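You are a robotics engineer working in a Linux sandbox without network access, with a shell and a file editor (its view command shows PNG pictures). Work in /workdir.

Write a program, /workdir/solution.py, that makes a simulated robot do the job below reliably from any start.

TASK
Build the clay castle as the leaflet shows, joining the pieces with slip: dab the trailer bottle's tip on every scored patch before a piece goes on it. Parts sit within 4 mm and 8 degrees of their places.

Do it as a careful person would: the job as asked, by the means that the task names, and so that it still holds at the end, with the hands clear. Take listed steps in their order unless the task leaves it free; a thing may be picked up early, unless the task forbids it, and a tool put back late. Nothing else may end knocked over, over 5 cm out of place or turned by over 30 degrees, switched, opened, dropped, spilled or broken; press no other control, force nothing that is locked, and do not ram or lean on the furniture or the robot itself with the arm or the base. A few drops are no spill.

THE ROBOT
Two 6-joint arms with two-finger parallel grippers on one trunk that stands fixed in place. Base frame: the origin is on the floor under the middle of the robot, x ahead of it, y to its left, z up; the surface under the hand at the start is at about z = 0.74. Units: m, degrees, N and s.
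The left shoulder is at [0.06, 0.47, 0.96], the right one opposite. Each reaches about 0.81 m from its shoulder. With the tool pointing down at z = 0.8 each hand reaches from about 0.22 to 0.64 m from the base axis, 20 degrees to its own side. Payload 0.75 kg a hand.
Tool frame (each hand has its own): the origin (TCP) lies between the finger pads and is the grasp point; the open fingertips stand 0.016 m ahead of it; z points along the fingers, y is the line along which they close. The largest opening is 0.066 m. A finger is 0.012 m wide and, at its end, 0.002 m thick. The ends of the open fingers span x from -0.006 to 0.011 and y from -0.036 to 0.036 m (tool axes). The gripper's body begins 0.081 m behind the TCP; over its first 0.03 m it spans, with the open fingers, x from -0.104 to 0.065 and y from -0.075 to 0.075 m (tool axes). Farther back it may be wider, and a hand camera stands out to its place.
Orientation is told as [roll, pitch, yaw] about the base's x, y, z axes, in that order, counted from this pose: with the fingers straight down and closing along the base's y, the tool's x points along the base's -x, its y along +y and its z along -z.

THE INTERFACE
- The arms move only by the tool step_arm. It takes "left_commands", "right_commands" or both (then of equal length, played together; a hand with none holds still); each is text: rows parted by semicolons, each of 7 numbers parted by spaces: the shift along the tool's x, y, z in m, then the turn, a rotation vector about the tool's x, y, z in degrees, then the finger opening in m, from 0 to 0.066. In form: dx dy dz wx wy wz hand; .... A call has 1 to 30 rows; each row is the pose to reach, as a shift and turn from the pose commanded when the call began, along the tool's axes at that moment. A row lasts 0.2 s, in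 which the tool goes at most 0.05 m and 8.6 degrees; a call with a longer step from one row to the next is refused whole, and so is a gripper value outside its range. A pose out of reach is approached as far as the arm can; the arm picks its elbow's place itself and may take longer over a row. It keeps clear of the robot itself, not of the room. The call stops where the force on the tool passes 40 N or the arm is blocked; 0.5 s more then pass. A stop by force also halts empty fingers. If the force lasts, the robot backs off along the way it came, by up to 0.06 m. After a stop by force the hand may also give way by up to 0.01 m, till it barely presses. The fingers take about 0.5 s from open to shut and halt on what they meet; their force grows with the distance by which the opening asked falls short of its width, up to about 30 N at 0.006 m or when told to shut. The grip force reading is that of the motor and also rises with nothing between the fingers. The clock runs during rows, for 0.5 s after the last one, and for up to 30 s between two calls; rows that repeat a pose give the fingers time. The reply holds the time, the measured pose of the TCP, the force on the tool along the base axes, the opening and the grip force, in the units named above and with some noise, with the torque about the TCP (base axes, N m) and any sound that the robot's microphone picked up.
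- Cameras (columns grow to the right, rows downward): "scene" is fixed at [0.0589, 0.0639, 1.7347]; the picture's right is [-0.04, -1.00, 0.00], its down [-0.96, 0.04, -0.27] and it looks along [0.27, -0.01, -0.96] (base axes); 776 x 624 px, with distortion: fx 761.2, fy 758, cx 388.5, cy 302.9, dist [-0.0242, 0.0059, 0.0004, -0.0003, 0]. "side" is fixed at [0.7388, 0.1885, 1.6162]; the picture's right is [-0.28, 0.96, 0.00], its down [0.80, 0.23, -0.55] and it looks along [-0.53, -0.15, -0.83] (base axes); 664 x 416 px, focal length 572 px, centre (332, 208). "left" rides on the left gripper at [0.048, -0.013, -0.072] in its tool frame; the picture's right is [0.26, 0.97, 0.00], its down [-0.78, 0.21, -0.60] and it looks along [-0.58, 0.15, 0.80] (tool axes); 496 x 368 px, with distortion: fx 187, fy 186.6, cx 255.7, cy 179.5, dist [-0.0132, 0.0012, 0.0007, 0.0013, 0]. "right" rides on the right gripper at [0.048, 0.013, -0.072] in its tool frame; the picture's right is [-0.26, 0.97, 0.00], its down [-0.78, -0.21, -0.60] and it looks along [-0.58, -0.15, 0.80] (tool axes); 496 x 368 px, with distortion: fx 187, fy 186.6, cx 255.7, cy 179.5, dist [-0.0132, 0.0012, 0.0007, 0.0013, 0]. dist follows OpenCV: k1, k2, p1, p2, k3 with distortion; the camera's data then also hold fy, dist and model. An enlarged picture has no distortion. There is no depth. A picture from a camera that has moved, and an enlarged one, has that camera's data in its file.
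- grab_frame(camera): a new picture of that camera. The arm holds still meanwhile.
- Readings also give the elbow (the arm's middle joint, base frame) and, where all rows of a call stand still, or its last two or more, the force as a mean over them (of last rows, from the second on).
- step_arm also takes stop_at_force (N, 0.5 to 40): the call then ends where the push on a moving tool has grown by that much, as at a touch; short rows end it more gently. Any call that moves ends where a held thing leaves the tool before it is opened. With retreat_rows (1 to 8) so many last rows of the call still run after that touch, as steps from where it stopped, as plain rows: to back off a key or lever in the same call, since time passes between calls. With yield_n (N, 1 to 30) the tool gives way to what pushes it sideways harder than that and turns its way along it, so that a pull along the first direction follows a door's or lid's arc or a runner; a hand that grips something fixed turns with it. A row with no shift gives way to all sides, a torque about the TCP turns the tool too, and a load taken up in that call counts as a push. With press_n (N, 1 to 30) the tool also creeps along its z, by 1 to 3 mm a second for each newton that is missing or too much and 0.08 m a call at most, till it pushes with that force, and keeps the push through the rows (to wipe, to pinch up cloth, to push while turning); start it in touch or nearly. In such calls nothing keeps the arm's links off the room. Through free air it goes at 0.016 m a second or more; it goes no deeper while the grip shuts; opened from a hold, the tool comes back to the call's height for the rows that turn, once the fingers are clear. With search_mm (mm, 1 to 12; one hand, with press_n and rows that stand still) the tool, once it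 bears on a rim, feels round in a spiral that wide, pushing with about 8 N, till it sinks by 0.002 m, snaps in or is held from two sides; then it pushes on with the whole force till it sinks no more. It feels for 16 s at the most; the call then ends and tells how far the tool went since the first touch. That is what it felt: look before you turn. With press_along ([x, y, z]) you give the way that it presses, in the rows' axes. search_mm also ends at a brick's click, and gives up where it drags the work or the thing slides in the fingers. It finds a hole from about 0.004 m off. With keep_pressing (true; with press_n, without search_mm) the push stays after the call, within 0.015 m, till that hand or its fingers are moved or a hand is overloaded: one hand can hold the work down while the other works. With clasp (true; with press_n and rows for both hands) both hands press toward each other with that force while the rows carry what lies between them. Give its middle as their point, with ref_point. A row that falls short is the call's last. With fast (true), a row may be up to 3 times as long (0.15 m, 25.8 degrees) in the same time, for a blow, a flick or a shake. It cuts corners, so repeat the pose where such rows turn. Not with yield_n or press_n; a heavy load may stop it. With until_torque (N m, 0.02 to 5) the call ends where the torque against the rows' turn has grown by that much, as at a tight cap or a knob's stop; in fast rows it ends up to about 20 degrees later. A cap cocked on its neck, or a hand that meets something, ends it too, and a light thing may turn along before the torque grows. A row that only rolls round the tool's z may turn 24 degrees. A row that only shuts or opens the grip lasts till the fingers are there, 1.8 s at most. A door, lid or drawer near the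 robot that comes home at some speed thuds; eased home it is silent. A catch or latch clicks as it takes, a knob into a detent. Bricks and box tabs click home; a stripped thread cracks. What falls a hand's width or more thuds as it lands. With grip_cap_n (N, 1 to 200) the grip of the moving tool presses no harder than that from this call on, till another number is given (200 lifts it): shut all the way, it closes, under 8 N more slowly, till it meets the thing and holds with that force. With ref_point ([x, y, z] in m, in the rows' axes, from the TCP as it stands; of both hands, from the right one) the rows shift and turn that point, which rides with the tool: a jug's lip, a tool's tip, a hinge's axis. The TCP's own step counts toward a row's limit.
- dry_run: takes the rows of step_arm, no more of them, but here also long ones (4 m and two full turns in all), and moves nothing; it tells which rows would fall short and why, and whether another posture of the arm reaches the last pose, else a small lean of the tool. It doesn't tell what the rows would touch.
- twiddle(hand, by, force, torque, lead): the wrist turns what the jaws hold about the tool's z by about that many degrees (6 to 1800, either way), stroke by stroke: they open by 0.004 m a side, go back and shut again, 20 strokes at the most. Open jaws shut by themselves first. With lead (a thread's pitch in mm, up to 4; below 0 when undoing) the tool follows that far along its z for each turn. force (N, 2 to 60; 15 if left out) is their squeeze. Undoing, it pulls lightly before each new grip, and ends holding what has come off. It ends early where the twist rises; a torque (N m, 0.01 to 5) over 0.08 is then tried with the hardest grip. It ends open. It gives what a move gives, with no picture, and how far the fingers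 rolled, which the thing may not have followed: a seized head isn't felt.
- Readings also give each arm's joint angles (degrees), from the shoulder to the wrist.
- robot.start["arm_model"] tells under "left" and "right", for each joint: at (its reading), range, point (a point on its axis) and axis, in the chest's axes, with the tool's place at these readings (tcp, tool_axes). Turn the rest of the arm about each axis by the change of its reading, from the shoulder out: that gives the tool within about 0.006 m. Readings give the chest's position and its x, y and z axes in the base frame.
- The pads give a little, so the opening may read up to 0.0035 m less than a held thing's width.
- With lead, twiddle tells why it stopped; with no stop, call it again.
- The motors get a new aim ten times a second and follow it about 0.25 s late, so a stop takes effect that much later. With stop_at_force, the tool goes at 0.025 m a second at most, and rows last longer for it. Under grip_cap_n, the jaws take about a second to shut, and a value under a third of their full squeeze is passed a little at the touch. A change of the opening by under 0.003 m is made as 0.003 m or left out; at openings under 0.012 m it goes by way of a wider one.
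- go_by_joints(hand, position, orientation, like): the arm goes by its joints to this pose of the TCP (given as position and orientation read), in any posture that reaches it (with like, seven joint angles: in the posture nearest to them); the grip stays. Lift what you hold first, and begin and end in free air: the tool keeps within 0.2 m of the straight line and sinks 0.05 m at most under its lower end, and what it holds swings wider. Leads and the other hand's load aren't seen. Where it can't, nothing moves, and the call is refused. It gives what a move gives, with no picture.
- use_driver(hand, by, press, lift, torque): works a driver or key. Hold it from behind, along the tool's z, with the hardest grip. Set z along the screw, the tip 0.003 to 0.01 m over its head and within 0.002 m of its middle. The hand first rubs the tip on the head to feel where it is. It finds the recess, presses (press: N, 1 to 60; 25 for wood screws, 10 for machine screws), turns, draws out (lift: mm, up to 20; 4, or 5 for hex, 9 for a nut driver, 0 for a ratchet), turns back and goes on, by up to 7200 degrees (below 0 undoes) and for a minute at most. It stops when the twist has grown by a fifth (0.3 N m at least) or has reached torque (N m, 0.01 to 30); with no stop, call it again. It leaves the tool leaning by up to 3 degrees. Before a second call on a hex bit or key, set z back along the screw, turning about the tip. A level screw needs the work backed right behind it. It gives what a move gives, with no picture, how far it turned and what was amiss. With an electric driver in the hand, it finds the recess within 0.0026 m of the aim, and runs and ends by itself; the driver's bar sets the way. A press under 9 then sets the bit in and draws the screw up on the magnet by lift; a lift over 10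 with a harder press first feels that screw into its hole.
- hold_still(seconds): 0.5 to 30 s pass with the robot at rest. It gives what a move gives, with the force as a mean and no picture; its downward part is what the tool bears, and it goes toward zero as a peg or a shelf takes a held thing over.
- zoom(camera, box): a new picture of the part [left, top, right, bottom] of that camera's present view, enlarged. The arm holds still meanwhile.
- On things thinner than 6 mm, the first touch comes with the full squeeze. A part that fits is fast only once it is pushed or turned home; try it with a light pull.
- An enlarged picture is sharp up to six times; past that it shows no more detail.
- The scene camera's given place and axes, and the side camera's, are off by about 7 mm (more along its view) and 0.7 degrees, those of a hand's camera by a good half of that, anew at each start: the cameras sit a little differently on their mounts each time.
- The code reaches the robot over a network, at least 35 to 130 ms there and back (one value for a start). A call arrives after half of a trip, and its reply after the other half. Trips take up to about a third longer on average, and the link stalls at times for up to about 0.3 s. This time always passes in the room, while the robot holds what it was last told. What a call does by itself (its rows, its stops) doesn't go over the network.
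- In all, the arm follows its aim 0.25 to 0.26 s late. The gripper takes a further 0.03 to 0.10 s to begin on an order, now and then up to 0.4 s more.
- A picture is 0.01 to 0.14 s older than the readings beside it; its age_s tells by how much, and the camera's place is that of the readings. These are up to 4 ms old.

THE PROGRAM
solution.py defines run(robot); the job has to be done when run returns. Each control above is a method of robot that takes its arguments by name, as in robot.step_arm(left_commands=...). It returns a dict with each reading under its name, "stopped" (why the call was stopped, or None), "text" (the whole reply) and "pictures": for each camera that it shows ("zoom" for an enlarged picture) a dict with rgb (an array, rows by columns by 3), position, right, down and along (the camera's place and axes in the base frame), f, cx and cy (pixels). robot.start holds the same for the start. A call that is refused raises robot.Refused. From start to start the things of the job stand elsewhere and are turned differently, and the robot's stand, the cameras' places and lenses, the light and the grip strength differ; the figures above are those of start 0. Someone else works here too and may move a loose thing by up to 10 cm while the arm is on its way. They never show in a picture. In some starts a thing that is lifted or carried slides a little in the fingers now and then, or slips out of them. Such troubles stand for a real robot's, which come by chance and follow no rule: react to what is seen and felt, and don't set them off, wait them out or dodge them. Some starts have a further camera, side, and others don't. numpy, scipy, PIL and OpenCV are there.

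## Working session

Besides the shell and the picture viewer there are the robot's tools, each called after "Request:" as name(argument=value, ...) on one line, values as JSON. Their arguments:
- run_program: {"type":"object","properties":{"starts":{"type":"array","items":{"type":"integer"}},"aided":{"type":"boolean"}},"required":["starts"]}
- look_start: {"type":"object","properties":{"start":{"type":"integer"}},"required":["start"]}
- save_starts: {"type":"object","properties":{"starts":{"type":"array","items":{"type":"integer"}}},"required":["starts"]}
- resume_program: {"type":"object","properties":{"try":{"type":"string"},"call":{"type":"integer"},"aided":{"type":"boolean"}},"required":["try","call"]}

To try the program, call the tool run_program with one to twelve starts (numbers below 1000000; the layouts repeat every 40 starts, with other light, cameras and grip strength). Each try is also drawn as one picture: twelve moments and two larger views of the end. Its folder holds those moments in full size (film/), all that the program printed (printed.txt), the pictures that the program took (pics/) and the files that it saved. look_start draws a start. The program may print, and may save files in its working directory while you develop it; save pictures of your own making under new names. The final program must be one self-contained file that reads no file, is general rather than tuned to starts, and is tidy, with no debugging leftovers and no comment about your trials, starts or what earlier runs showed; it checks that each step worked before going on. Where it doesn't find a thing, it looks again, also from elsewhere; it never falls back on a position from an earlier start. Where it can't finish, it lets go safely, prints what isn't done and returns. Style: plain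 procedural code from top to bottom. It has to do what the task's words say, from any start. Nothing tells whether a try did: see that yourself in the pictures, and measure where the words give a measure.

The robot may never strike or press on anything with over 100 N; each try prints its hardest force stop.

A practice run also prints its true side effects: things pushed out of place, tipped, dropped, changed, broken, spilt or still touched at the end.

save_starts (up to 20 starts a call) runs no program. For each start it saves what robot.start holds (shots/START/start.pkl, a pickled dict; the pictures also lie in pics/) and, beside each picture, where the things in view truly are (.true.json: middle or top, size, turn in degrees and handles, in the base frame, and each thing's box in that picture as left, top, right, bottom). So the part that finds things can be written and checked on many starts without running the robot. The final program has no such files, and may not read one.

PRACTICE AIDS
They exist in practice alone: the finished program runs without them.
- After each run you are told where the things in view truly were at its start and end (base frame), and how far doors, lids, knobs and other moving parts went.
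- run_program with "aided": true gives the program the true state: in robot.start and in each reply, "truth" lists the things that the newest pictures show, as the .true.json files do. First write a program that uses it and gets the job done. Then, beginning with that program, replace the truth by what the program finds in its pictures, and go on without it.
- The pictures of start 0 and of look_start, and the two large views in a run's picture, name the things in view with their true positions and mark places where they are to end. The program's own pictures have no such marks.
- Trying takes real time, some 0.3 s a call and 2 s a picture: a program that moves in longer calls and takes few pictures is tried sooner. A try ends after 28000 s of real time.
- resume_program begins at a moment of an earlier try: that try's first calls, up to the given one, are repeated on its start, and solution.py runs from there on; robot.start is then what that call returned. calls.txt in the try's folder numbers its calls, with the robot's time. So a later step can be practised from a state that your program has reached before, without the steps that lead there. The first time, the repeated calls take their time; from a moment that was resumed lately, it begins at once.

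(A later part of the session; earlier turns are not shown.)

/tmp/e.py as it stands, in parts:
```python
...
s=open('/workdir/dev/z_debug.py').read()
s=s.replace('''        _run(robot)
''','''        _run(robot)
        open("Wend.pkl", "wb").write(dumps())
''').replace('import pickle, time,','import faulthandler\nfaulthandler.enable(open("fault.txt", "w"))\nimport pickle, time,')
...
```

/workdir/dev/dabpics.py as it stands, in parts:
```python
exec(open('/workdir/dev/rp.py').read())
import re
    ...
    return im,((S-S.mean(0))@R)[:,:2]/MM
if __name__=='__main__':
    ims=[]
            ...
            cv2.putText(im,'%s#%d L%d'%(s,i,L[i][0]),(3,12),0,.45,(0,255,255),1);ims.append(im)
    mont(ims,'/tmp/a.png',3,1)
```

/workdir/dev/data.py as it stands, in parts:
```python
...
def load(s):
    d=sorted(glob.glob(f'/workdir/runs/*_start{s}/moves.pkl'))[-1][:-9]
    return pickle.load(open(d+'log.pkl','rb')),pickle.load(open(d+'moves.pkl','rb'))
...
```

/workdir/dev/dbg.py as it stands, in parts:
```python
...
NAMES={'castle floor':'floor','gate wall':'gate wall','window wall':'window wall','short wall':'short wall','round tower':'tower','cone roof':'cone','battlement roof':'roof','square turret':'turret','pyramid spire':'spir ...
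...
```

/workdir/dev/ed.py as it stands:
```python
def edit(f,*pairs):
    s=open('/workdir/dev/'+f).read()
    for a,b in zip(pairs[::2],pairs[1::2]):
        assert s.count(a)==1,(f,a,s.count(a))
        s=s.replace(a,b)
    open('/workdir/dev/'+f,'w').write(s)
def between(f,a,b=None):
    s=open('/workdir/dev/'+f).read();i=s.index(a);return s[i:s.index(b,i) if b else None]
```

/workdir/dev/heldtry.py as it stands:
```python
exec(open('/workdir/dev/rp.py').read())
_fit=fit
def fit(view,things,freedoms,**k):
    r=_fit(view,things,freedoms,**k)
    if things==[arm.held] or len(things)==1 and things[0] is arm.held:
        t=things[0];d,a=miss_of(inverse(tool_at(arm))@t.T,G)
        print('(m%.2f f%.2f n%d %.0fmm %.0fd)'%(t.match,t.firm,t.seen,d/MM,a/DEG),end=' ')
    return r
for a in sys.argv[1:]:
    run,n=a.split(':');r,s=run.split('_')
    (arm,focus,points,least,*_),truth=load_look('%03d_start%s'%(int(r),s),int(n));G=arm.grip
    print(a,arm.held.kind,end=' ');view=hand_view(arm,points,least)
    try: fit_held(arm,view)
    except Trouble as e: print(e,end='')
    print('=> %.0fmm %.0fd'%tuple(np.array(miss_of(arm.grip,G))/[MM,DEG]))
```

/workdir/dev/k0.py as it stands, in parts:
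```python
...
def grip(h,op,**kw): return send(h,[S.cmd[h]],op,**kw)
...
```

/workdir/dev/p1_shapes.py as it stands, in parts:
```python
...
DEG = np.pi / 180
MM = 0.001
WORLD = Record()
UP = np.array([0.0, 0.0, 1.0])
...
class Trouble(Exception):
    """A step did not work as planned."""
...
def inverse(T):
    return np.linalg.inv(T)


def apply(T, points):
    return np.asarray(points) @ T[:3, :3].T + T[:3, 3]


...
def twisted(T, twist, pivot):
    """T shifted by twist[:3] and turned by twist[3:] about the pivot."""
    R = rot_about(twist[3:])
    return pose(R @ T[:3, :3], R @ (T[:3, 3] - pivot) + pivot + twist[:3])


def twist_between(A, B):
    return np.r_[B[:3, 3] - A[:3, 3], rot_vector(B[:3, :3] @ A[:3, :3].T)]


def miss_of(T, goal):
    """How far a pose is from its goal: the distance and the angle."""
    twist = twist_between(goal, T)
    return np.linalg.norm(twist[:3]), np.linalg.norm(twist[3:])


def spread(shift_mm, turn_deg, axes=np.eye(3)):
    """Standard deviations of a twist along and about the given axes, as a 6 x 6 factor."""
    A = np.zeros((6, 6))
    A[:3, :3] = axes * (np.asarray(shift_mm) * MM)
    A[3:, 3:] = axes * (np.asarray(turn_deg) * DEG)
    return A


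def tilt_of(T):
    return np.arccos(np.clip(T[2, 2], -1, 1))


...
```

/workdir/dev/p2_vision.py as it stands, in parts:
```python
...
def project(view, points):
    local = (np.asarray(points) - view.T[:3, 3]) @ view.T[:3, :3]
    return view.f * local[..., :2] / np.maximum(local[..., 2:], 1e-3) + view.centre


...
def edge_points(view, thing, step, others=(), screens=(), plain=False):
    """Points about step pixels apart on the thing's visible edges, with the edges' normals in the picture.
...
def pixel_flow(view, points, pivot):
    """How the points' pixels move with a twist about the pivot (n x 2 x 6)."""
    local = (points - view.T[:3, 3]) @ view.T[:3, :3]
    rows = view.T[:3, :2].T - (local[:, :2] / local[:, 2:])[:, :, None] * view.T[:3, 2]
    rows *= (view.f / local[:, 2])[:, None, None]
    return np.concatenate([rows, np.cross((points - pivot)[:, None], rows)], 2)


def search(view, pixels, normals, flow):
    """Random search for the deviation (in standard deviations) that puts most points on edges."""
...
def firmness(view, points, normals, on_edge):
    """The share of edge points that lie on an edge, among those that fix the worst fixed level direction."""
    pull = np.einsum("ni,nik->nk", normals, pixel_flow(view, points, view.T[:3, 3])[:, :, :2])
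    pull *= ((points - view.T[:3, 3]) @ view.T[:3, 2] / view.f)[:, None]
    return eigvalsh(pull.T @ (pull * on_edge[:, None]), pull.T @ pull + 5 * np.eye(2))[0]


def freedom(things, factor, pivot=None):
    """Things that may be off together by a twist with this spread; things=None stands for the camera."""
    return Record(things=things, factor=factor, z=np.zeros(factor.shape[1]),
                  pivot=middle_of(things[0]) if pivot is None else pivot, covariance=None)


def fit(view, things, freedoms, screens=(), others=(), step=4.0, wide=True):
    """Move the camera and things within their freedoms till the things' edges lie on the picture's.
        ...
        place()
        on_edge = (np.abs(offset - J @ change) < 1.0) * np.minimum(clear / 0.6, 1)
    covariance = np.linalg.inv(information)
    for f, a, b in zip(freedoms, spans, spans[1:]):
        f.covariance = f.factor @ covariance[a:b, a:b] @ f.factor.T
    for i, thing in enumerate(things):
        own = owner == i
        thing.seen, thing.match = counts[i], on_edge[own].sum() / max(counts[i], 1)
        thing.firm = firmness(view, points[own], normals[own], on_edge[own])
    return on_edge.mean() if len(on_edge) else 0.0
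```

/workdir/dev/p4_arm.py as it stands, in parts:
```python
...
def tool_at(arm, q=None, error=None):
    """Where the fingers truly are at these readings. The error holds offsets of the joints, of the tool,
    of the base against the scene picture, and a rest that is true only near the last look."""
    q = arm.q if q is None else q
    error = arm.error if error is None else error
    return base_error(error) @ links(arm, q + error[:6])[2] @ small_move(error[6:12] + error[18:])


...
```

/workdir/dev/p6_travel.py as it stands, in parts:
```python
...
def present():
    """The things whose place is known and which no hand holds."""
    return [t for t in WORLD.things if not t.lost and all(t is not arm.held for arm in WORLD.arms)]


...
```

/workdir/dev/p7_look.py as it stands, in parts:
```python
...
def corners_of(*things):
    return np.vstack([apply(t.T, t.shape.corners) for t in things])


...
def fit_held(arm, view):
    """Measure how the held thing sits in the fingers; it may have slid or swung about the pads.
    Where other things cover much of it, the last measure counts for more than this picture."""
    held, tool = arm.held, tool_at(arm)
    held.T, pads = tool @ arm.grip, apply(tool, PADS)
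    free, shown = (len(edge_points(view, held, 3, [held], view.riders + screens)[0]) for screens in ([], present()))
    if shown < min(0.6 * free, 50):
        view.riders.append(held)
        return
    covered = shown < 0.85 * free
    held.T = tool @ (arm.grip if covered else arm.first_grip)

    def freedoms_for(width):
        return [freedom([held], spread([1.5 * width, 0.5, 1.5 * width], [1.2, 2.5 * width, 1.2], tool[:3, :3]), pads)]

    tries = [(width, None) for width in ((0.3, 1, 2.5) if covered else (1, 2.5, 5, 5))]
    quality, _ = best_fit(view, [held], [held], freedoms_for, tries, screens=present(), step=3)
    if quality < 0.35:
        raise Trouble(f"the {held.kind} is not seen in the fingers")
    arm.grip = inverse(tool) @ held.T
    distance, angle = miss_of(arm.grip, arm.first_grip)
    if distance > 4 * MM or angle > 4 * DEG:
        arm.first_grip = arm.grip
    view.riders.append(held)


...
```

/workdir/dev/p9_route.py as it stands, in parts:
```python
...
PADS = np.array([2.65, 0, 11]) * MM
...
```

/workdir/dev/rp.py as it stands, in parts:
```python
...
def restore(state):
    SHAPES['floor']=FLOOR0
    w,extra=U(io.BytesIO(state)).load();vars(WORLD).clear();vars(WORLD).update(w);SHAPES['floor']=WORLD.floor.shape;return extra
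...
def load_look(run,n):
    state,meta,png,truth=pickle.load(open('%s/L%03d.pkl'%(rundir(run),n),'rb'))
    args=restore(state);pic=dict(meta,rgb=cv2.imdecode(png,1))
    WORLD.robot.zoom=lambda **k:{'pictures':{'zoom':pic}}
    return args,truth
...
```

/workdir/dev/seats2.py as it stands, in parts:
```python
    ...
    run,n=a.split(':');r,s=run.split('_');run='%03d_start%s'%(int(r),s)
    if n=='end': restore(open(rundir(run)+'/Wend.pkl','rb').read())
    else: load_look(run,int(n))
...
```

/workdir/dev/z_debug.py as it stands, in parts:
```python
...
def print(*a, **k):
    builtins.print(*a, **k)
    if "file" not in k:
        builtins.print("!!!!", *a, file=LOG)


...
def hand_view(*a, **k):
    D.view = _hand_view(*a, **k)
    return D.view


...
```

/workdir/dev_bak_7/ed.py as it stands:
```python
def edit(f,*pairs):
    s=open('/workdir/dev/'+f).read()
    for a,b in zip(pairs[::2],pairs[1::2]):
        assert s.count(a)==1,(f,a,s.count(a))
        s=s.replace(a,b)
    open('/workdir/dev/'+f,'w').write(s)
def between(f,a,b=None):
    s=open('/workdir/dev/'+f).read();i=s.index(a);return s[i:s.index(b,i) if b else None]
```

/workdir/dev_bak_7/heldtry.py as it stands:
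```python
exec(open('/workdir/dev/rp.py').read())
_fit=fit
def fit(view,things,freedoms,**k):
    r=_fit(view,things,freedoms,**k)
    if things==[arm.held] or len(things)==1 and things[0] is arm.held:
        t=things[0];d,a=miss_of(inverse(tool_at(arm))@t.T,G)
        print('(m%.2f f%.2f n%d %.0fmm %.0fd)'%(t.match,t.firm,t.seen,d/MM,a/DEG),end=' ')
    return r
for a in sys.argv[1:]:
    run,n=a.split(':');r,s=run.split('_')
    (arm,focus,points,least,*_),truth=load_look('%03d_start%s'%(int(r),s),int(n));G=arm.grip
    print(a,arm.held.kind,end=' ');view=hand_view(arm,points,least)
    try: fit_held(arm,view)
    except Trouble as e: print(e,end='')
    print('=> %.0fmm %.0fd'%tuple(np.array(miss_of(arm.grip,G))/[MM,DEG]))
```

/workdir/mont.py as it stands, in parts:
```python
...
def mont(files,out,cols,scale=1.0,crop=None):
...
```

```bash
cd /workdir/dev; export OMP_NUM_THREADS=1; cat > heldbench.py <<'E'
# heldbench.py [variant file] [kinds]: chains of looks with a held piece in aided runs; error of fit_held against the truth
exec(open('/workdir/dev/rp.py').read())
import re
def carries(runs=('033','036','040','041','047')):
    out=[]
    for f in sorted(sum((glob.glob('/workdir/runs/%s_*/log.txt'%r) for r in runs),[])):
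        run=f.split('/')[3];cur=None;joining=False
        for l in open(f):
            m=re.search(r'\] pick (.*?) (left|right) tilt (\d+)',l)
            if m: kind=m[1];joining=False
            if re.search(r'fingers 0.0 ->',l): cur=[];out.append((run,kind,cur))
            if '] join' in l: joining=True
            if '] put_down' in l or '] recover' in l: joining=False
            m=re.search(r'L(\d+) . q([\d.]+).*held\((\d+)\)\[([^\]]*)\]\[([^\]]*)\] (true-mine \[([^\]]*)\])?',l)
            if m and cur is not None:
                cur.append((int(m[1]),np.r_[np.array(m[4].split(),float)*MM,np.array(m[5].split(),float)*DEG],np.array(m[7].split(),float)*MM if m[7] and joining else None))
    return [c for c in out if any(x[2] is not None for x in c[2])]
def centre(arm,G):
    c=apply(tool_at(arm)@G,arm.held.shape.corners);return (c.min(0)+c.max(0))/2
def chain(run,looks,show=False):
    state=None;res=[]
    for n,twist,err in looks:
        (arm,focus,points,least,*_),truth=load_look(run,n)
        rec=twisted(arm.grip,twist,arm.grip[:3,3]);k=arm.held.kind
        if state is None: state=dict(grip=arm.grip,first_grip=arm.first_grip,**extra_state(arm))
        vars(arm).update(state);view=hand_view(arm,points,least);bad=False;G=arm.grip
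        try: fit_held(arm,view)
        except Trouble: bad=True
        state={a:getattr(arm,a) for a in state}
        if err is not None:
            e=centre(arm,rec)+err-centre(arm,arm.grip)
            t=min((t for t in truth if NAMES.get(t['name'])==k),key=lambda t:np.linalg.norm(t['centre']-centre(arm,rec)))
            res.append((n,e/MM,err/MM,tilt_of(tool_at(arm)@arm.grip)/DEG,t['tilt'],bad,twist_between(G,arm.grip)/np.repeat([MM,DEG],3)))
    return res
def extra_state(arm): return {}
if __name__=='__main__':
    if sys.argv[1]!='-': exec(open(sys.argv[1]).read())
    kinds=sys.argv[2].split(',');R={}
    for run,kind,looks in carries():
        if any(k in kind for k in kinds): R[run,kind,looks[0][0]]=chain(run,looks)
    pickle.dump(R,open('/tmp/hb_%s_%s.pkl'%(os.path.basename(sys.argv[1]),kinds[0]),'wb'))
    for kind in sorted({k[1] for k in R}):
        rows=[r for k,v in R.items() if k[1]==kind for r in v]
        for name,i in (('rec',2),('new',1)):
            e=np.array([r[i] for r in rows]);h=np.linalg.norm(e[:,:2],axis=1);z=np.abs(e[:,2])
            print(kind,name,len(e),'xy med %.2f p90 %.2f >3:%d >5:%d | z med %.2f p90 %.2f >3:%d >5:%d'%(np.median(h),np.percentile(h,90),(h>3).sum(),(h>5).sum(),np.median(z),np.percentile(z,90),(z>3).sum(),(z>5).sum()),end='')
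            print(' tilt>3:',sum(abs(r[3]-r[4])>3 for r in rows),'unseen',sum(r[5] for r in rows)) if i==1 else print()
E
time python3 heldbench.py - short
```

```text
short wall rec 322 xy med 1.10 p90 2.84 >3:29 >5:12 | z med 1.30 p90 2.99 >3:28 >5:15
short wall new 322 xy med 1.00 p90 2.03 >3:16 >5:9 | z med 1.30 p90 2.64 >3:20 >5:8 tilt>3: 3 unseen 0
real	0m20.122s
user	0m17.909s
sys	0m1.922s
```

```bash
cd /workdir/dev; export OMP_NUM_THREADS=1; cat > /tmp/v1.py <<'E'
P=dict(a=.7,b=1.0,pen=.06,pen2=.15,good=.7,firm=.3,base=0)
P.update(eval('dict(%s)'%(sys.argv[3] if len(sys.argv)>3 else '')))
def fit_held(arm, view):
    held, tool = arm.held, tool_at(arm)
    held.T, pads = tool @ arm.grip, apply(tool, PADS)
    free, shown = (len(edge_points(view, held, 3, [held], view.riders + screens)[0]) for screens in ([], present()))
    if shown < min(0.6 * free, 50):
        view.riders.append(held)
        return
    covered = shown < 0.85 * free
    start = tool @ (arm.grip if covered or P['base'] else arm.first_grip)
    a,b=P['a'],P['b']
    tries=[(a*(.4 if covered else 1),b*(.4 if covered else 1),1.5*(.4 if covered else 1),0),(a,b,6,P['pen']),(3,6,4,P['pen2']),(6,12,4,P['pen2']+.03)][:3 if covered else 4]
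    best=(-1,None)
    for a,b,g,pen in tries:
        held.T=start
        F=np.c_[spread([a,.4,a],[.8,b,.8],tool[:3,:3]),np.r_[0,0,g*MM,0,0,0]]
        overall=fit(view,[held],[freedom([held],F,pads)],screens=present(),step=3)
        q=min(held.match*min(held.seen/25,1),held.firm+P['firm'])-pen
        if q>best[0]: best=(q,held.T)
        if q>P['good']: break
    if best[0] < 0.3:
        raise Trouble(f"the {held.kind} is not seen in the fingers")
    held.T=best[1]
    arm.grip = inverse(tool) @ held.T
    distance, angle = miss_of(arm.grip, arm.first_grip)
    if distance > 4 * MM or angle > 4 * DEG:
        arm.first_grip = arm.grip
    view.riders.append(held)
E
(for p in "" "firm=1" "a=.4,b=.6,firm=1"; do echo "$p: $(python3 heldbench.py /tmp/v1.py short $p | tail -1)"; done) & (for p in "a=.4,b=.6" "firm=.5" "base=1,firm=.5"; do echo "$p: $(python3 heldbench.py /tmp/v1.py short $p | tail -1)"; done); wait
```

```text
: short wall new 322 xy med 0.90 p90 2.10 >3:19 >5:7 | z med 1.07 p90 2.32 >3:20 >5:5 tilt>3: 5 unseen 0
a=.4,b=.6: short wall new 322 xy med 0.91 p90 2.11 >3:19 >5:8 | z med 1.02 p90 2.37 >3:16 >5:7 tilt>3: 5 unseen 0
firm=1: short wall new 322 xy med 0.89 p90 2.05 >3:21 >5:9 | z med 1.07 p90 2.35 >3:20 >5:7 tilt>3: 4 unseen 0
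firm=.5: short wall new 322 xy med 0.89 p90 2.05 >3:21 >5:9 | z med 1.07 p90 2.35 >3:20 >5:7 tilt>3: 4 unseen 0
base=1,firm=.5: short wall new 322 xy med 0.92 p90 2.17 >3:18 >5:6 | z med 1.23 p90 2.73 >3:25 >5:5 tilt>3: 6 unseen 0
a=.4,b=.6,firm=1: short wall new 322 xy med 0.92 p90 2.26 >3:17 >5:7 | z med 1.03 p90 2.43 >3:20 >5:5 tilt>3: 5 unseen 0
```

```bash
cd /workdir/dev; export OMP_NUM_THREADS=1; python3 heldbench.py /tmp/v1.py short "a=.5,b=.8,firm=.5" | tail -1; cat > hbshow.py <<'E'
import pickle,sys,numpy as np
np.set_printoptions(precision=1,suppress=True,linewidth=200)
R=pickle.load(open(sys.argv[1],'rb'));lim=float(sys.argv[2])
for k,v in R.items():
    if any(np.linalg.norm(r[1][:2])>lim or abs(r[1][2])>lim+.5 or r[5] for r in v):
        print(k)
        for r in v[:7]: print('   ',r[0],'new',r[1],'rec',r[2],'tilt %.0f/%.0f'%(r[3],r[4]),r[6],'UNSEEN'*r[5])
E
python3 hbshow.py /tmp/hb_v1.py_short.pkl 3.2 | sed 's/  */ /g'
```

```text
short wall new 322 xy med 0.91 p90 2.30 >3:23 >5:11 | z med 1.03 p90 2.59 >3:27 >5:10 tilt>3: 5 unseen 0
('036_start65', 'short wall', 98)
 98 new [ 12.1 -83.7 -70.8] rec [ 12. -83.7 -70.7] tilt 1/0 [-0.1 -0.4 0.5 0.2 -0.3 -0.3] 
 99 new [ 11.8 -71.3 -64.5] rec [ 11.6 -71.3 -63.9] tilt 1/0 [ 0. -0. -0.3 0.1 0.2 0.1] 
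 100 new [ 9. -73.5 -64.3] rec [ 8.9 -73.6 -63.8] tilt 1/0 [-0. -0. -0.1 -0. 0.1 -0.1] 
 101 new [ 8.4 -72.4 -70.2] rec [ 8.5 -72.3 -70.3] tilt 0/0 [ 0. 0.1 0.6 -0.1 -0.5 0. ] 
 102 new [ 13.3 -70.9 -8. ] rec [ 12.4 -71.3 -9.2] tilt 0/0 [0. 0. 0. 0. 0. 0.] 
('036_start78', 'short wall', 56)
 56 new [1.3 1. 2.2] rec [1.4 1. 2.4] tilt 1/2 [-1.4 -0.2 -0.4 -0.4 -0.8 -0.7] 
 57 new [1.8 0.7 2.1] rec [1.9 0.6 2.3] tilt 0/1 [-0. 0. 0. -0.1 -0. -0. ] 
 58 new [ 3.8 -0.3 4.1] rec [1.4 0.1 2. ] tilt 2/1 [-3.5 0. 4.4 -0.4 -2.5 -0.1] 
('040_start100', 'short wall', 50)
 50 new [2.7 0.5 0.7] rec [3.1 0.5 0.9] tilt 1/1 [-0.5 -0.4 -0.3 -0.5 -0.1 -0.5] 
 51 new [3.5 0.1 1.4] rec [ 4.2 -0. 1.7] tilt 1/1 [-0. -0. 0.1 0. -0. 0.1] 
 52 new [ 2.9 -0.8 1.3] rec [ 4.3 -2.1 0.2] tilt 1/0 [ 0.3 -0. -0.3 0. 0.3 0.1] 
 53 new [2. 0.3 2.2] rec [ 2.5 -1.1 2.5] tilt 4/3 [ 0.9 0.2 -0.4 -0.1 0.7 -0. ] 
 54 new [ 3. -0.2 1.2] rec [ 3.3 -1.6 1.7] tilt 1/1 [-0.6 -0.2 0.1 0.1 -0.5 -0. ] 
 55 new [ 2.6 -0.5 1.8] rec [ 2.7 -1.9 2.5] tilt 1/1 [-0. 0. -0.1 -0.1 -0.1 -0.1] 
('040_start111', 'short wall', 55)
 55 new [ 3.8 -1.6 3.8] rec [ 1.2 -0.4 2.7] tilt 1/6 [ 1. -1.2 -1.8 0.5 0.5 -1.3] 
 56 new [ 4.4 -1.8 4.1] rec [ 1.3 -0.2 2.9] tilt 7/1 [-0.4 -0.3 0.3 -0.1 -0.2 0.7] 
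 57 new [ 4. -0.5 4.1] rec [ 1.6 -0.2 3.3] tilt 7/2 [-0. 2.5 0. -2.6 0. -0.6] 
 58 new [ 4.1 -0.4 3.8] rec [ 2.9 -0.1 2.9] tilt 6/1 [-0. 0.2 0. -0.1 0. -0.3] 
 59 new [ 3.2 -0.2 4.3] rec [ 2.5 -0.5 4.6] tilt 2/3 [-0. 0.1 -0. -0. -0.1 -0.2] 
 60 new [4.1 0.2 4.1] rec [ 3.1 -0.1 3.2] tilt 4/2 [-0. 0.3 -0. -0.1 -0.2 -0.3] 
 61 new [ 3.9 -0.5 4.2] rec [ 2.6 -1.2 3.9] tilt 2/3 [-0. 0.5 -0.1 -0.5 -0.1 -0.2] 
('040_start139', 'short wall', 70)
 70 new [-5.9 2.2 6.1] rec [-3.1 1.7 3.5] tilt 5/3 [ 1.7 -1.6 0.2 -1.4 0.8 -2.4] 
 71 new [-5.6 2.9 5.6] rec [-2.5 2.1 2.6] tilt 3/2 [-0.1 -0.1 0.5 0.1 -0.6 0.1] 
 72 new [-5.4 1.7 3.6] rec [-2.5 1.1 3.5] tilt 1/2 [-1.7 0.3 -1.7 -0.4 0.3 0.1] 
 73 new [-6.1 2.6 6.2] rec [-2.4 1.9 2.8] tilt 2/2 [ 1.6 -0.2 1.6 0.5 -0.3 0.3] 
('040_start72', 'short wall', 63)
 63 new [-0.1 11.1 1.5] rec [1.3 8. 0.6] tilt 0/2 [0. 0. 0. 0. 0. 0.] 
('041_start112', 'short wall', 123)
 123 new [0.2 0. 0.1] rec [ 0.2 -0. 0.4] tilt 0/1 [-0.1 0.2 0.5 -0.6 -0.3 -0.3] 
 124 new [ 0.6 4.9 -4.9] rec [ 0.4 0.2 -0.8] tilt 4/2 [-1.1 0.3 -5.2 1.4 -5.9 0.7] 
 125 new [ 0.6 6.2 -4.8] rec [ 0.6 4.8 -3.5] tilt 5/1 [-0. -0.1 -0.7 0.1 0.3 -0. ] 
('041_start145', 'short wall', 51)
 51 new [-0.8 0.7 1.2] rec [-0.4 0.7 0.7] tilt 2/1 [ 1.4 0.1 -1.5 -0.7 1.7 -0.6] 
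 52 new [-0.9 1.2 2.5] rec [-0.3 1.2 1.7] tilt 0/0 [-0. -0.1 0.9 0. -0.5 -0.2] 
 53 new [-0.4 0.4 2.6] rec [-0.1 0.4 1.8] tilt 0/0 [-0. -0.1 0.3 0.1 -0.1 -0.2] 
 54 new [-1. 0.4 11.5] rec [-2.2 -0.6 2.1] tilt 1/2 [ 4.9 -0.2 7.4 -0. 0.2 -0.3] 
 55 new [-0.6 0.5 11. ] rec [-1.8 -0.5 1.7] tilt 1/1 [0. 0. 0. 0. 0. 0.] 
('047_start3018', 'short wall', 51)
 51 new [3.1 0.8 4.2] rec [1.6 0.8 3.2] tilt 1/2 [-0.9 0.4 1.7 -0.1 -0.2 0.4] 
 52 new [1.5 0.6 2. ] rec [1.8 0.8 2.8] tilt 1/2 [ 3.1 -0.1 -1.6 -0.2 1.8 -0.3] 
 53 new [1.4 1.1 2.1] rec [1.6 1.2 3. ] tilt 1/1 [ 0. -0.1 -0. 0.1 0. 0.2] 
```

```bash
cd /workdir/dev; export OMP_NUM_THREADS=1; cat > heldpic.py <<'E'
exec(open('/workdir/dev/rp.py').read())
ims=[]
for a in sys.argv[1:]:
    run,n=a.split(':');r,s=run.split('_')
    (arm,focus,points,least,*_),truth=load_look('%03d_start%s'%(int(r),s),int(n))
    view=hand_view(arm,points,least);held=arm.held;held.T=tool_at(arm)@arm.grip
    px=project(view,corners_of(held));c=(px.min(0)+px.max(0))/2;h=np.ptp(px,axis=0).max()/2+25;k=330/h
    M=np.array([[k,0,110-k*c[0]],[0,k,330-k*c[1]]]);im=cv2.warpAffine((255*(view.rgb[...,::-1]/255.)**.6).astype(np.uint8),M,(220,660),flags=cv2.INTER_CUBIC)
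    for u in edge_points(view,held,3,[held],view.riders+present())[1]: cv2.circle(im,tuple(np.round((M@np.r_[u,1])*4).astype(int)),3,(0,255,0),-1,cv2.LINE_AA,2)
    cv2.putText(im,a,(3,14),0,.5,(0,255,255),1);ims.append(im)
mont(ims,'/tmp/a.png',7,1)
E
python3 heldpic.py 47_3039:60 41_145:54 41_112:124 40_139:70 45_2049:61 45_2049:64 36_78:58; python3 heldtry.py 47_3039:60 41_145:54 41_112:124 40_139:70 45_2049:61 45_2049:64 36_78:58; grep -n '"short wall"' p1_shapes.py; grep -n "def wall" -A14 p1_shapes.py
```

```text
47_3039:60 short wall (m0.73 f0.64 n193 1mm 1d) => 1mm 1d
41_145:54 short wall (m0.68 f0.37 n130 0mm 3d) (m0.63 f0.27 n129 1mm 2d) (m0.58 f0.43 n100 4mm 6d) => 0mm 3d
41_112:124 short wall (m0.71 f0.62 n183 1mm 0d) => 1mm 0d
40_139:70 short wall (m0.81 f0.50 n205 4mm 3d) => 4mm 3d
45_2049:61 short wall (m0.68 f0.01 n159 4mm 6d) (m0.38 f0.01 n151 12mm 9d) (m0.40 f0.26 n138 20mm 10d) (m0.52 f0.07 n141 18mm 9d) the short wall is not seen in the fingers=> 0mm 0d
45_2049:64 short wall (m0.97 f0.07 n132 0mm 0d) (m0.94 f0.06 n80 1mm 0d) (m0.97 f0.07 n129 0mm 0d) (m0.97 f0.07 n132 0mm 0d) => 0mm 0d
36_78:58 short wall (m0.71 f0.61 n84 1mm 1d) => 1mm 1d
194:    "short wall": solid(wall(15.7), [arch(0, 3.9, 19.5, 41.4)], turns=2),
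168:def wall(half_length):
169-    return [block((-half_length, half_length), (-4.8, 4.8), (0, 54.8))]
170-
171-
172-def bottle(z):
173-    return [lathed([(16, z + 60), (19.2, z + 64.8), (19.2, z + 133.4), (16.1, z + 137.7)]),
174-            lathed([(10, z + 54), (10, z + 60)], 16), lathed([(1.5, z), (4.8, z + 54)], 12)]
175-
176-
177-def finger(side):
178-    def level(z, xs, ys):
179-        return [(x, side * y, z) for x in xs for y in ys]
180-
181-    waist = level(-28, (-17.4, 16.6), (4, 20.9))
182-    return [convex(level(16, (-2.4, 7.7), (0, 1.45)) + waist),
```

View /tmp/a.png

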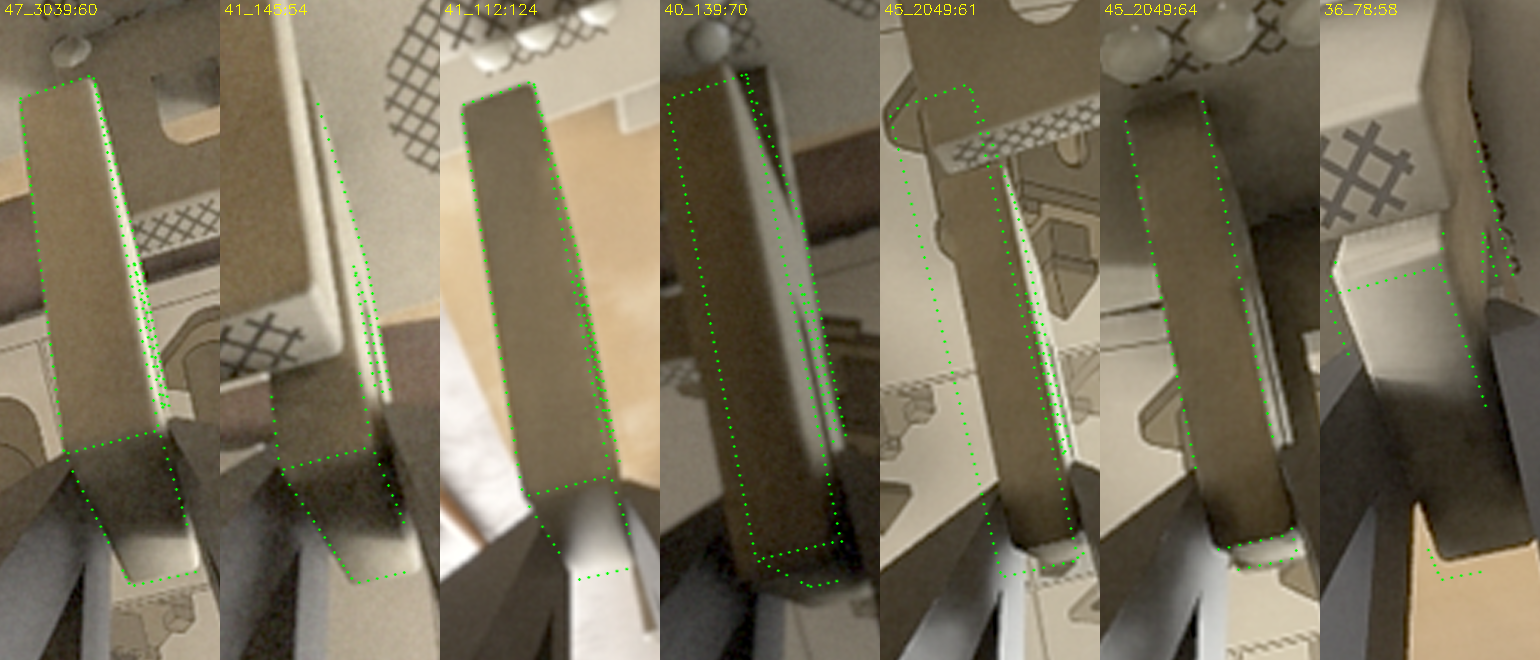

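```bash
cd /workdir/dev; export OMP_NUM_THREADS=1; cat > /tmp/v2.py <<'E'
P=dict(a=1.0,b=1.5,pen=.1,pen2=.15,good=.7,firm=.3,base=0,pierced=0,cov=.4,seed=0,mix=0)
P.update(eval('dict(%s)'%(sys.argv[3] if len(sys.argv)>3 else '')))
RNG=np.random.default_rng(P['seed'])
def firmness(view, points, normals, on_edge):
    pull = np.einsum("ni,nik->nk", normals, pixel_flow(view, points, view.T[:3, 3])[:, :, :2])
    pull *= ((points - view.T[:3, 3]) @ view.T[:3, 2] / view.f)[:, None]
    return 1-eigvalsh(pull.T @ (pull * (1-on_edge[:, None])), pull.T @ pull + 5 * np.eye(2))[-1]
def fit_held(arm, view):
    held, tool = arm.held, tool_at(arm)
    held.known=bool(P['pierced'])
    held.T, pads = tool @ arm.grip, apply(tool, PADS)
    free, shown = (len(edge_points(view, held, 3, [held], view.riders + screens)[0]) for screens in ([], present()))
    if shown < min(0.6 * free, 50):
        view.riders.append(held)
        return
    covered = shown < 0.85 * free
    start = tool @ (arm.grip if covered or P['base'] else arm.first_grip)
    a,b=P['a'],P['b'];c=P['cov'] if covered else 1
    tries=[(a*c,b*c,1.5*c,0),(a*c,b*c,6,P['pen']*(1+covered)),(3,6,4,P['pen2']*(1+.5*covered)),(6,12,4,P['pen2']+.03)][:3 if covered else 4]
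    best=(-1,None)
    for a,b,g,pen in tries:
        held.T=start
        F=np.c_[spread([a,.5,a],[1.2,b,1.2],tool[:3,:3]),np.r_[0,0,g*MM,0,0,0]]
        overall=fit(view,[held],[freedom([held],F,pads)],screens=present(),step=3)
        m=held.match*min(held.seen/min(.6*shown,50),1)
        q=((1-P['mix'])*m+P['mix']*held.firm if P['mix'] else min(m,held.firm+P['firm']))-pen
        if q>best[0]: best=(q,held.T)
        if q>P['good']: break
    if best[0] < 0.3:
        raise Trouble(f"the {held.kind} is not seen in the fingers")
    held.T=best[1]
    arm.grip = inverse(tool) @ held.T
    distance, angle = miss_of(arm.grip, arm.first_grip)
    if distance > 4 * MM or angle > 4 * DEG:
        arm.first_grip = arm.grip
    view.riders.append(held)
E
sed -i "s/return \[c for c in out if any(x\[2\] is not None for x in c\[2\])\]/return [c for c in out if any(x[2] is not None for x in c[2]) and all(x[2] is None or np.linalg.norm(x[2])<.03 for x in c[2]) and not (c[0]=='040_start72' and c[2][0][0]==63)]/" heldbench.py
t(){ for p in "$@"; do echo "$p: $(python3 heldbench.py /tmp/v2.py short $p | tail -1 | cut -c15-)"; done; }
(python3 heldbench.py - short; t "" "seed=1" "pierced=1" "mix=.4" ) & t "a=1.5,b=2.5" "a=1.5,b=2.5,seed=1" "a=.6,b=1" "mix=.4,seed=1" "mix=.3,a=1.5,b=2.5"; wait
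```

```text
a=1.5,b=2.5:  316 xy med 0.94 p90 1.73 >3:7 >5:0 | z med 1.34 p90 2.52 >3:11 >5:0 tilt>3: 1 unseen 0
short wall rec 316 xy med 1.10 p90 2.67 >3:23 >5:6 | z med 1.25 p90 2.80 >3:23 >5:10
short wall new 316 xy med 0.95 p90 2.01 >3:10 >5:1 | z med 1.24 p90 2.56 >3:20 >5:0 tilt>3: 3 unseen 0
a=1.5,b=2.5,seed=1:  316 xy med 0.97 p90 1.97 >3:7 >5:0 | z med 1.31 p90 2.65 >3:19 >5:0 tilt>3: 1 unseen 0
:  316 xy med 0.92 p90 2.01 >3:11 >5:1 | z med 1.27 p90 2.60 >3:20 >5:1 tilt>3: 0 unseen 0
a=.6,b=1:  316 xy med 0.90 p90 2.02 >3:14 >5:4 | z med 1.14 p90 2.29 >3:17 >5:3 tilt>3: 4 unseen 0
seed=1:  316 xy med 0.91 p90 1.99 >3:15 >5:0 | z med 1.31 p90 2.60 >3:20 >5:0 tilt>3: 0 unseen 0
mix=.4,seed=1:  316 xy med 0.93 p90 1.83 >3:10 >5:3 | z med 1.26 p90 2.46 >3:13 >5:3 tilt>3: 1 unseen 0
pierced=1:  316 xy med 0.92 p90 1.78 >3:13 >5:1 | z med 1.16 p90 2.44 >3:17 >5:1 tilt>3: 1 unseen 0
mix=.3,a=1.5,b=2.5:  316 xy med 0.92 p90 1.83 >3:7 >5:0 | z med 1.35 p90 2.63 >3:12 >5:0 tilt>3: 1 unseen 0
mix=.4:  316 xy med 0.93 p90 1.81 >3:8 >5:1 | z med 1.23 p90 2.57 >3:16 >5:2 tilt>3: 1 unseen 0
```

```bash
cd /workdir/dev; export OMP_NUM_THREADS=1; (python3 heldbench.py - tower,cone,spire,turret,roof,gate,window | grep new | sed 's/^/old /' > /tmp/o1) & python3 heldbench.py /tmp/v2.py tower,cone,spire,turret,roof,gate,window "mix=.3,a=1.5,b=2.5" | grep new > /tmp/o2; wait; paste -d'\n' /tmp/o1 /tmp/o2;  python3 hbshow.py /tmp/hb_v2.py_tower.pkl 4.5 | sed 's/  */ /g' | cut -c1-120 | head -70
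```

```text
old cone new 231 xy med 0.93 p90 1.56 >3:0 >5:0 | z med 0.60 p90 1.33 >3:1 >5:0 tilt>3: 1 unseen 0
cone new 231 xy med 0.93 p90 1.56 >3:0 >5:0 | z med 0.58 p90 1.37 >3:2 >5:0 tilt>3: 2 unseen 0
old gate wall new 142 xy med 0.76 p90 1.37 >3:0 >5:0 | z med 0.73 p90 1.48 >3:0 >5:0 tilt>3: 0 unseen 0
gate wall new 142 xy med 0.72 p90 1.34 >3:0 >5:0 | z med 1.08 p90 2.00 >3:1 >5:0 tilt>3: 0 unseen 0
old roof new 145 xy med 0.67 p90 1.27 >3:0 >5:0 | z med 0.94 p90 1.58 >3:0 >5:0 tilt>3: 0 unseen 0
roof new 145 xy med 0.66 p90 1.35 >3:0 >5:0 | z med 0.95 p90 1.52 >3:0 >5:0 tilt>3: 0 unseen 0
old spire new 124 xy med 0.78 p90 1.30 >3:0 >5:0 | z med 0.64 p90 1.34 >3:0 >5:0 tilt>3: 1 unseen 0
spire new 124 xy med 0.78 p90 1.30 >3:0 >5:0 | z med 0.65 p90 1.33 >3:0 >5:0 tilt>3: 0 unseen 0
old tower new 268 xy med 0.94 p90 1.97 >3:0 >5:0 | z med 1.17 p90 1.95 >3:5 >5:0 tilt>3: 0 unseen 0
tower new 268 xy med 0.93 p90 1.98 >3:0 >5:0 | z med 1.20 p90 1.94 >3:5 >5:0 tilt>3: 0 unseen 0
old turret new 125 xy med 0.88 p90 1.64 >3:1 >5:0 | z med 1.07 p90 1.89 >3:1 >5:0 tilt>3: 7 unseen 0
turret new 125 xy med 0.91 p90 1.77 >3:1 >5:0 | z med 1.14 p90 1.96 >3:0 >5:0 tilt>3: 0 unseen 0
old window wall new 163 xy med 0.73 p90 1.36 >3:2 >5:0 | z med 0.58 p90 1.34 >3:2 >5:1 tilt>3: 0 unseen 0
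window wall new 163 xy med 0.70 p90 1.28 >3:0 >5:0 | z med 0.83 p90 1.97 >3:1 >5:0 tilt>3: 0 unseen 0
```

```bash
cd /workdir/dev; export OMP_NUM_THREADS=1; python3 - <<'E'
from ed import *
edit('p2_vision.py',
'''    """The share of edge points that lie on an edge, among those that fix the worst fixed level direction."""''',
'''    """Of the edge points that fix a level direction, the least share that lies on an edge, and the largest off one."""''',
'''    return eigvalsh(pull.T @ (pull * on_edge[:, None]), pull.T @ pull + 5 * np.eye(2))[0]
''','''    on, off = (eigvalsh(pull.T @ (pull * w[:, None]), pull.T @ pull + 5 * np.eye(2)) for w in (on_edge, 1 - on_edge))
    return on[0], off[1]
''',
'''        thing.firm = firmness(''','''        thing.firm, thing.amiss = firmness(''')
old=between('p7_look.py','    held.T = tool @ (arm.grip if covered else arm.first_grip)','    distance, angle = miss_of(arm.grip, arm.first_grip)')
edit('p7_look.py',old,'''    start, best = tool @ (arm.grip if covered else arm.first_grip), (0.3, None)
    # Each try: how far it may have shifted, swung and sunk, and how unlikely that is.
    for shift, swing, sink, odds in ([(0.6, 1, 0.6, 0), (0.6, 1, 6, 0.2), (3, 6, 4, 0.22)] if covered else
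                                     [(1.5, 2.5, 1.5, 0), (1.5, 2.5, 6, 0.1), (3, 6, 4, 0.15), (6, 12, 4, 0.18)]):
        held.T = start
        factor = np.c_[spread([shift, 0.5, shift], [1.2, swing, 1.2], tool[:3, :3]), np.r_[sink * MM * UP, 0, 0, 0]]
        fit(view, [held], [freedom([held], factor, pads)], present(), step=3)
        quality = 0.7 * held.match * min(held.seen / min(0.6 * shown, 50), 1) + 0.3 * (1 - held.amiss) - odds
        if quality > best[0]:
            best = (quality, held.T)
        if quality > 0.7:
            break
    if best[1] is None:
        raise Trouble(f"the {held.kind} is not seen in the fingers")
    held.T = best[1]
    arm.grip = inverse(tool) @ held.T
''')
E
grep -n "firmness\|\.firm" p*.py | cut -c1-140
cat > heldjumps.py <<'E'
exec(open('/workdir/dev/rp.py').read())
import re
_fit=fit
def fit(view,things,freedoms,*a,**k):
    r=_fit(view,things,freedoms,*a,**k);t=things[0];d,a=miss_of(inverse(tool_at(arm))@t.T,G)
    print('(m%.2f a%.2f %.0fmm %.0fd)'%(t.match,t.amiss,d/MM,a/DEG),end=' ');return r
for f in sorted(sum((glob.glob('/workdir/runs/%s_*/log.txt'%r) for r in sys.argv[1:]),[])):
    for l in open(f):
        m=re.search(r'L(\d+) . q([\d.]+).*held\((\d+)\)\[([^\]]*)\]\[([^\]]*)\]',l)
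        if m:
            t=np.linalg.norm(np.array(m[4].split(),float));r=np.linalg.norm(np.array(m[5].split(),float))
            if t>7 or r>8 or float(m[2])<.5:
                (arm,focus,points,least,*_),truth=load_look(f.split('/')[3],int(m[1]));G=arm.grip
                print(f.split('/')[3][1:].replace('start',''),m[1],arm.held.kind[:6],'rec q%s %.0fmm %.0fd:'%(m[2],t,r),end=' ');view=hand_view(arm,points,least)
                try: fit_held(arm,view)
                except Trouble as e: print('UNSEEN',end='')
                print('=> %.0fmm %.0fd'%tuple(np.array(miss_of(arm.grip,G))/[MM,DEG]))
E
python3 heldjumps.py 041 042 045 | cut -c1-170
```

```text
p2_vision.py:195:def firmness(view, points, normals, on_edge):
p2_vision.py:267:        thing.firm, thing.amiss = firmness(view, points[own], normals[own], on_edge[own])
p7_look.py:58:        quality = min([overall + 0.15] + [min(t.match * min(t.seen / 25, 1), t.firm + 0.3) for t in focus])
p7_look.py:64:            best = (quality, freedoms, [t.T for t in movers], [(t.seen, t.match, t.firm) for t in things])
p7_look.py:70:        thing.seen, thing.match, thing.firm = marks
pa_build.py:343:        step.seat = twisted(step.seat, 0.6 * change * (min(plate.firm, piece.match) > 0.45), step.seat[:3, 3])
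41_120 75 bottle rec q0.93 7mm 2d: (m0.94 a0.04 7mm 2d) => 7mm 2d
45_2049 61 short  rec q0.42 16mm 6d: (m0.68 a0.38 6mm 8d) (m0.73 a0.37 7mm 9d) (m0.59 a0.40 12mm 9d) (m0.48 a0.53 16mm 7d) => 6mm 8d
45_2049 64 short  rec q0.62 15mm 21d: (m0.73 a0.28 3mm 1d) => 3mm 1d
45_2049 65 short  rec q0.37 3mm 2d: (m0.55 a0.45 3mm 2d) (m0.66 a0.34 3mm 2d) (m0.91 a0.10 17mm 9d) => 17mm 9d
45_2049 66 short  rec q0.39 4mm 2d: (m0.97 a0.03 4mm 2d) => 4mm 2d
45_2049 67 short  rec q0.39 1mm 1d: (m0.90 a0.11 1mm 1d) => 1mm 1d
45_2049 68 short  rec q0.39 1mm 1d: (m0.85 a0.16 0mm 0d) => 0mm 0d
45_2049 69 short  rec q0.38 2mm 2d: (m0.81 a0.20 1mm 2d) => 1mm 2d
45_2049 70 short  rec q0.38 1mm 1d: (m0.87 a0.15 1mm 1d) => 1mm 1d
45_2064 100 turret rec q0.84 10mm 7d: (m0.88 a0.23 10mm 7d) => 10mm 7d
45_2072 180 tower rec q0.87 19mm 16d: (m0.65 a0.38 14mm 11d) (m0.57 a0.55 6mm 3d) (m0.88 a0.05 19mm 17d) => 19mm 17d
45_2072 181 tower rec q0.83 17mm 14d: (m0.48 a0.65 5mm 1d) (m0.49 a0.65 5mm 1d) (m0.93 a0.02 18mm 17d) => 18mm 17d
45_2072 207 tower rec q0.68 17mm 16d: (m0.64 a0.46 8mm 3d) (m0.70 a0.32 9mm 2d) (m0.78 a0.26 13mm 11d) (m0.78 a0.26 17mm 16d) => 13mm 11d
45_2072 208 tower rec q0.86 23mm 21d: (m0.50 a0.50 4mm 0d) (m0.51 a0.53 8mm 3d) (m0.91 a0.11 23mm 20d) => 23mm 20d
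45_2072 209 tower rec q0.70 22mm 19d: (m0.51 a0.52 8mm 0d) (m0.48 a0.53 11mm 3d) (m0.77 a0.26 22mm 19d) (m0.76 a0.28 22mm 19d) => 22mm 19d
45_2075 42 bottle rec q0.85 8mm 3d: (m0.86 a0.18 8mm 3d) => 8mm 3d
45_2108 77 gate w rec q0.76 8mm 2d: (m0.81 a0.20 7mm 2d) => 7mm 2d
```

```bash
cd /workdir/dev; export OMP_NUM_THREADS=1; cat > ages.py <<'E'
exec(open('/workdir/dev/rp.py').read())
for f in sorted(sum((glob.glob('/workdir/runs/%s_*/Wend.pkl'%r) for r in sys.argv[1:]),[])):
    restore(open(f,'rb').read());log=open(f.replace('Wend.pkl','log.txt')).read()
    print(f.split('/')[3],log.count('] dab_patch'),[int(max(s.joined-p.dabbed for p in s.patches)) if s.joined else None for r in WORLD.rounds for s in r],int(WORLD.time))
E
python3 ages.py 042 045; cat ../runs/04[0125]_*/log.txt | awk '/\] join/{j=1} /\] put_down|\] recover|\] pick/{j=0} /touch_down ->/{if(j) print $(NF-1)}' | python3 -c "
import sys,numpy as np
h=np.array(sys.stdin.read().split(),float);print(len(h),np.percentile(h,[0,1,5,25,50,75,95,99,100]),(abs(h)>3.5).sum())"
```

```text
042_start2001 13 [128, 145, 159, 191, 100, 55, 138, 171, 204, 87, 96] 1123
042_start2018 13 [127, 143, 164, 180, 98, 64, 116, 147, 171, 84, 111] 1068
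042_start2022 13 [130, 143, 161, 175, 85, 53, 83, 124, 159, 63, 94] 1038
042_start2032 15 [171, 170, 213, 83, 85, 58, 93, 117, 149, 107, 125] 1319
042_start2034 13 [117, 139, 164, 194, 83, 59, 108, 123, 147, 76, 102] 1054
042_start2037 13 [134, 142, 164, 201, 156, 62, 119, 177, 204, 74, 109] 1168
042_start2039 13 [128, 140, 167, 195, 86, 61, 103, 131, 149, 68, 88] 987
045_start2048 13 [120, 139, 160, 180, 85, 51, 91, 125, 157, 69, 85] 1031
045_start2059 13 [116, 128, 156, 184, 86, 59, 100, 136, 166, 66, 86] 1140
045_start2060 13 [119, 154, 177, 194, 95, 47, 82, 108, 141, 63, 86] 1038
045_start2064 13 [115, 134, 176, 205, 82, 74, 91, 117, 144, 76, 98] 1074
045_start2067 13 [130, 127, 169, 188, 81, 67, 124, 147, 167, 82, 112] 1084
045_start2069 13 [131, 150, 175, 211, 73, 58, 95, 127, 151, 72, 92] 1059
045_start2072 17 [124, 175, 210, 69, 84, 67, 125, 160, 197, 89, 110] 1594
045_start2075 16 [113, 125, 140, 157, 69, 62, 93, 115, 169, 69, 92] 1390
045_start2108 15 [125, 137, 194, 74, 100, 55, 91, 127, 157, 74, 88] 1125
763 [-3.8   -2.338 -1.3   -0.4    0.     0.5    1.7   12.028 53.9  ] 14
```

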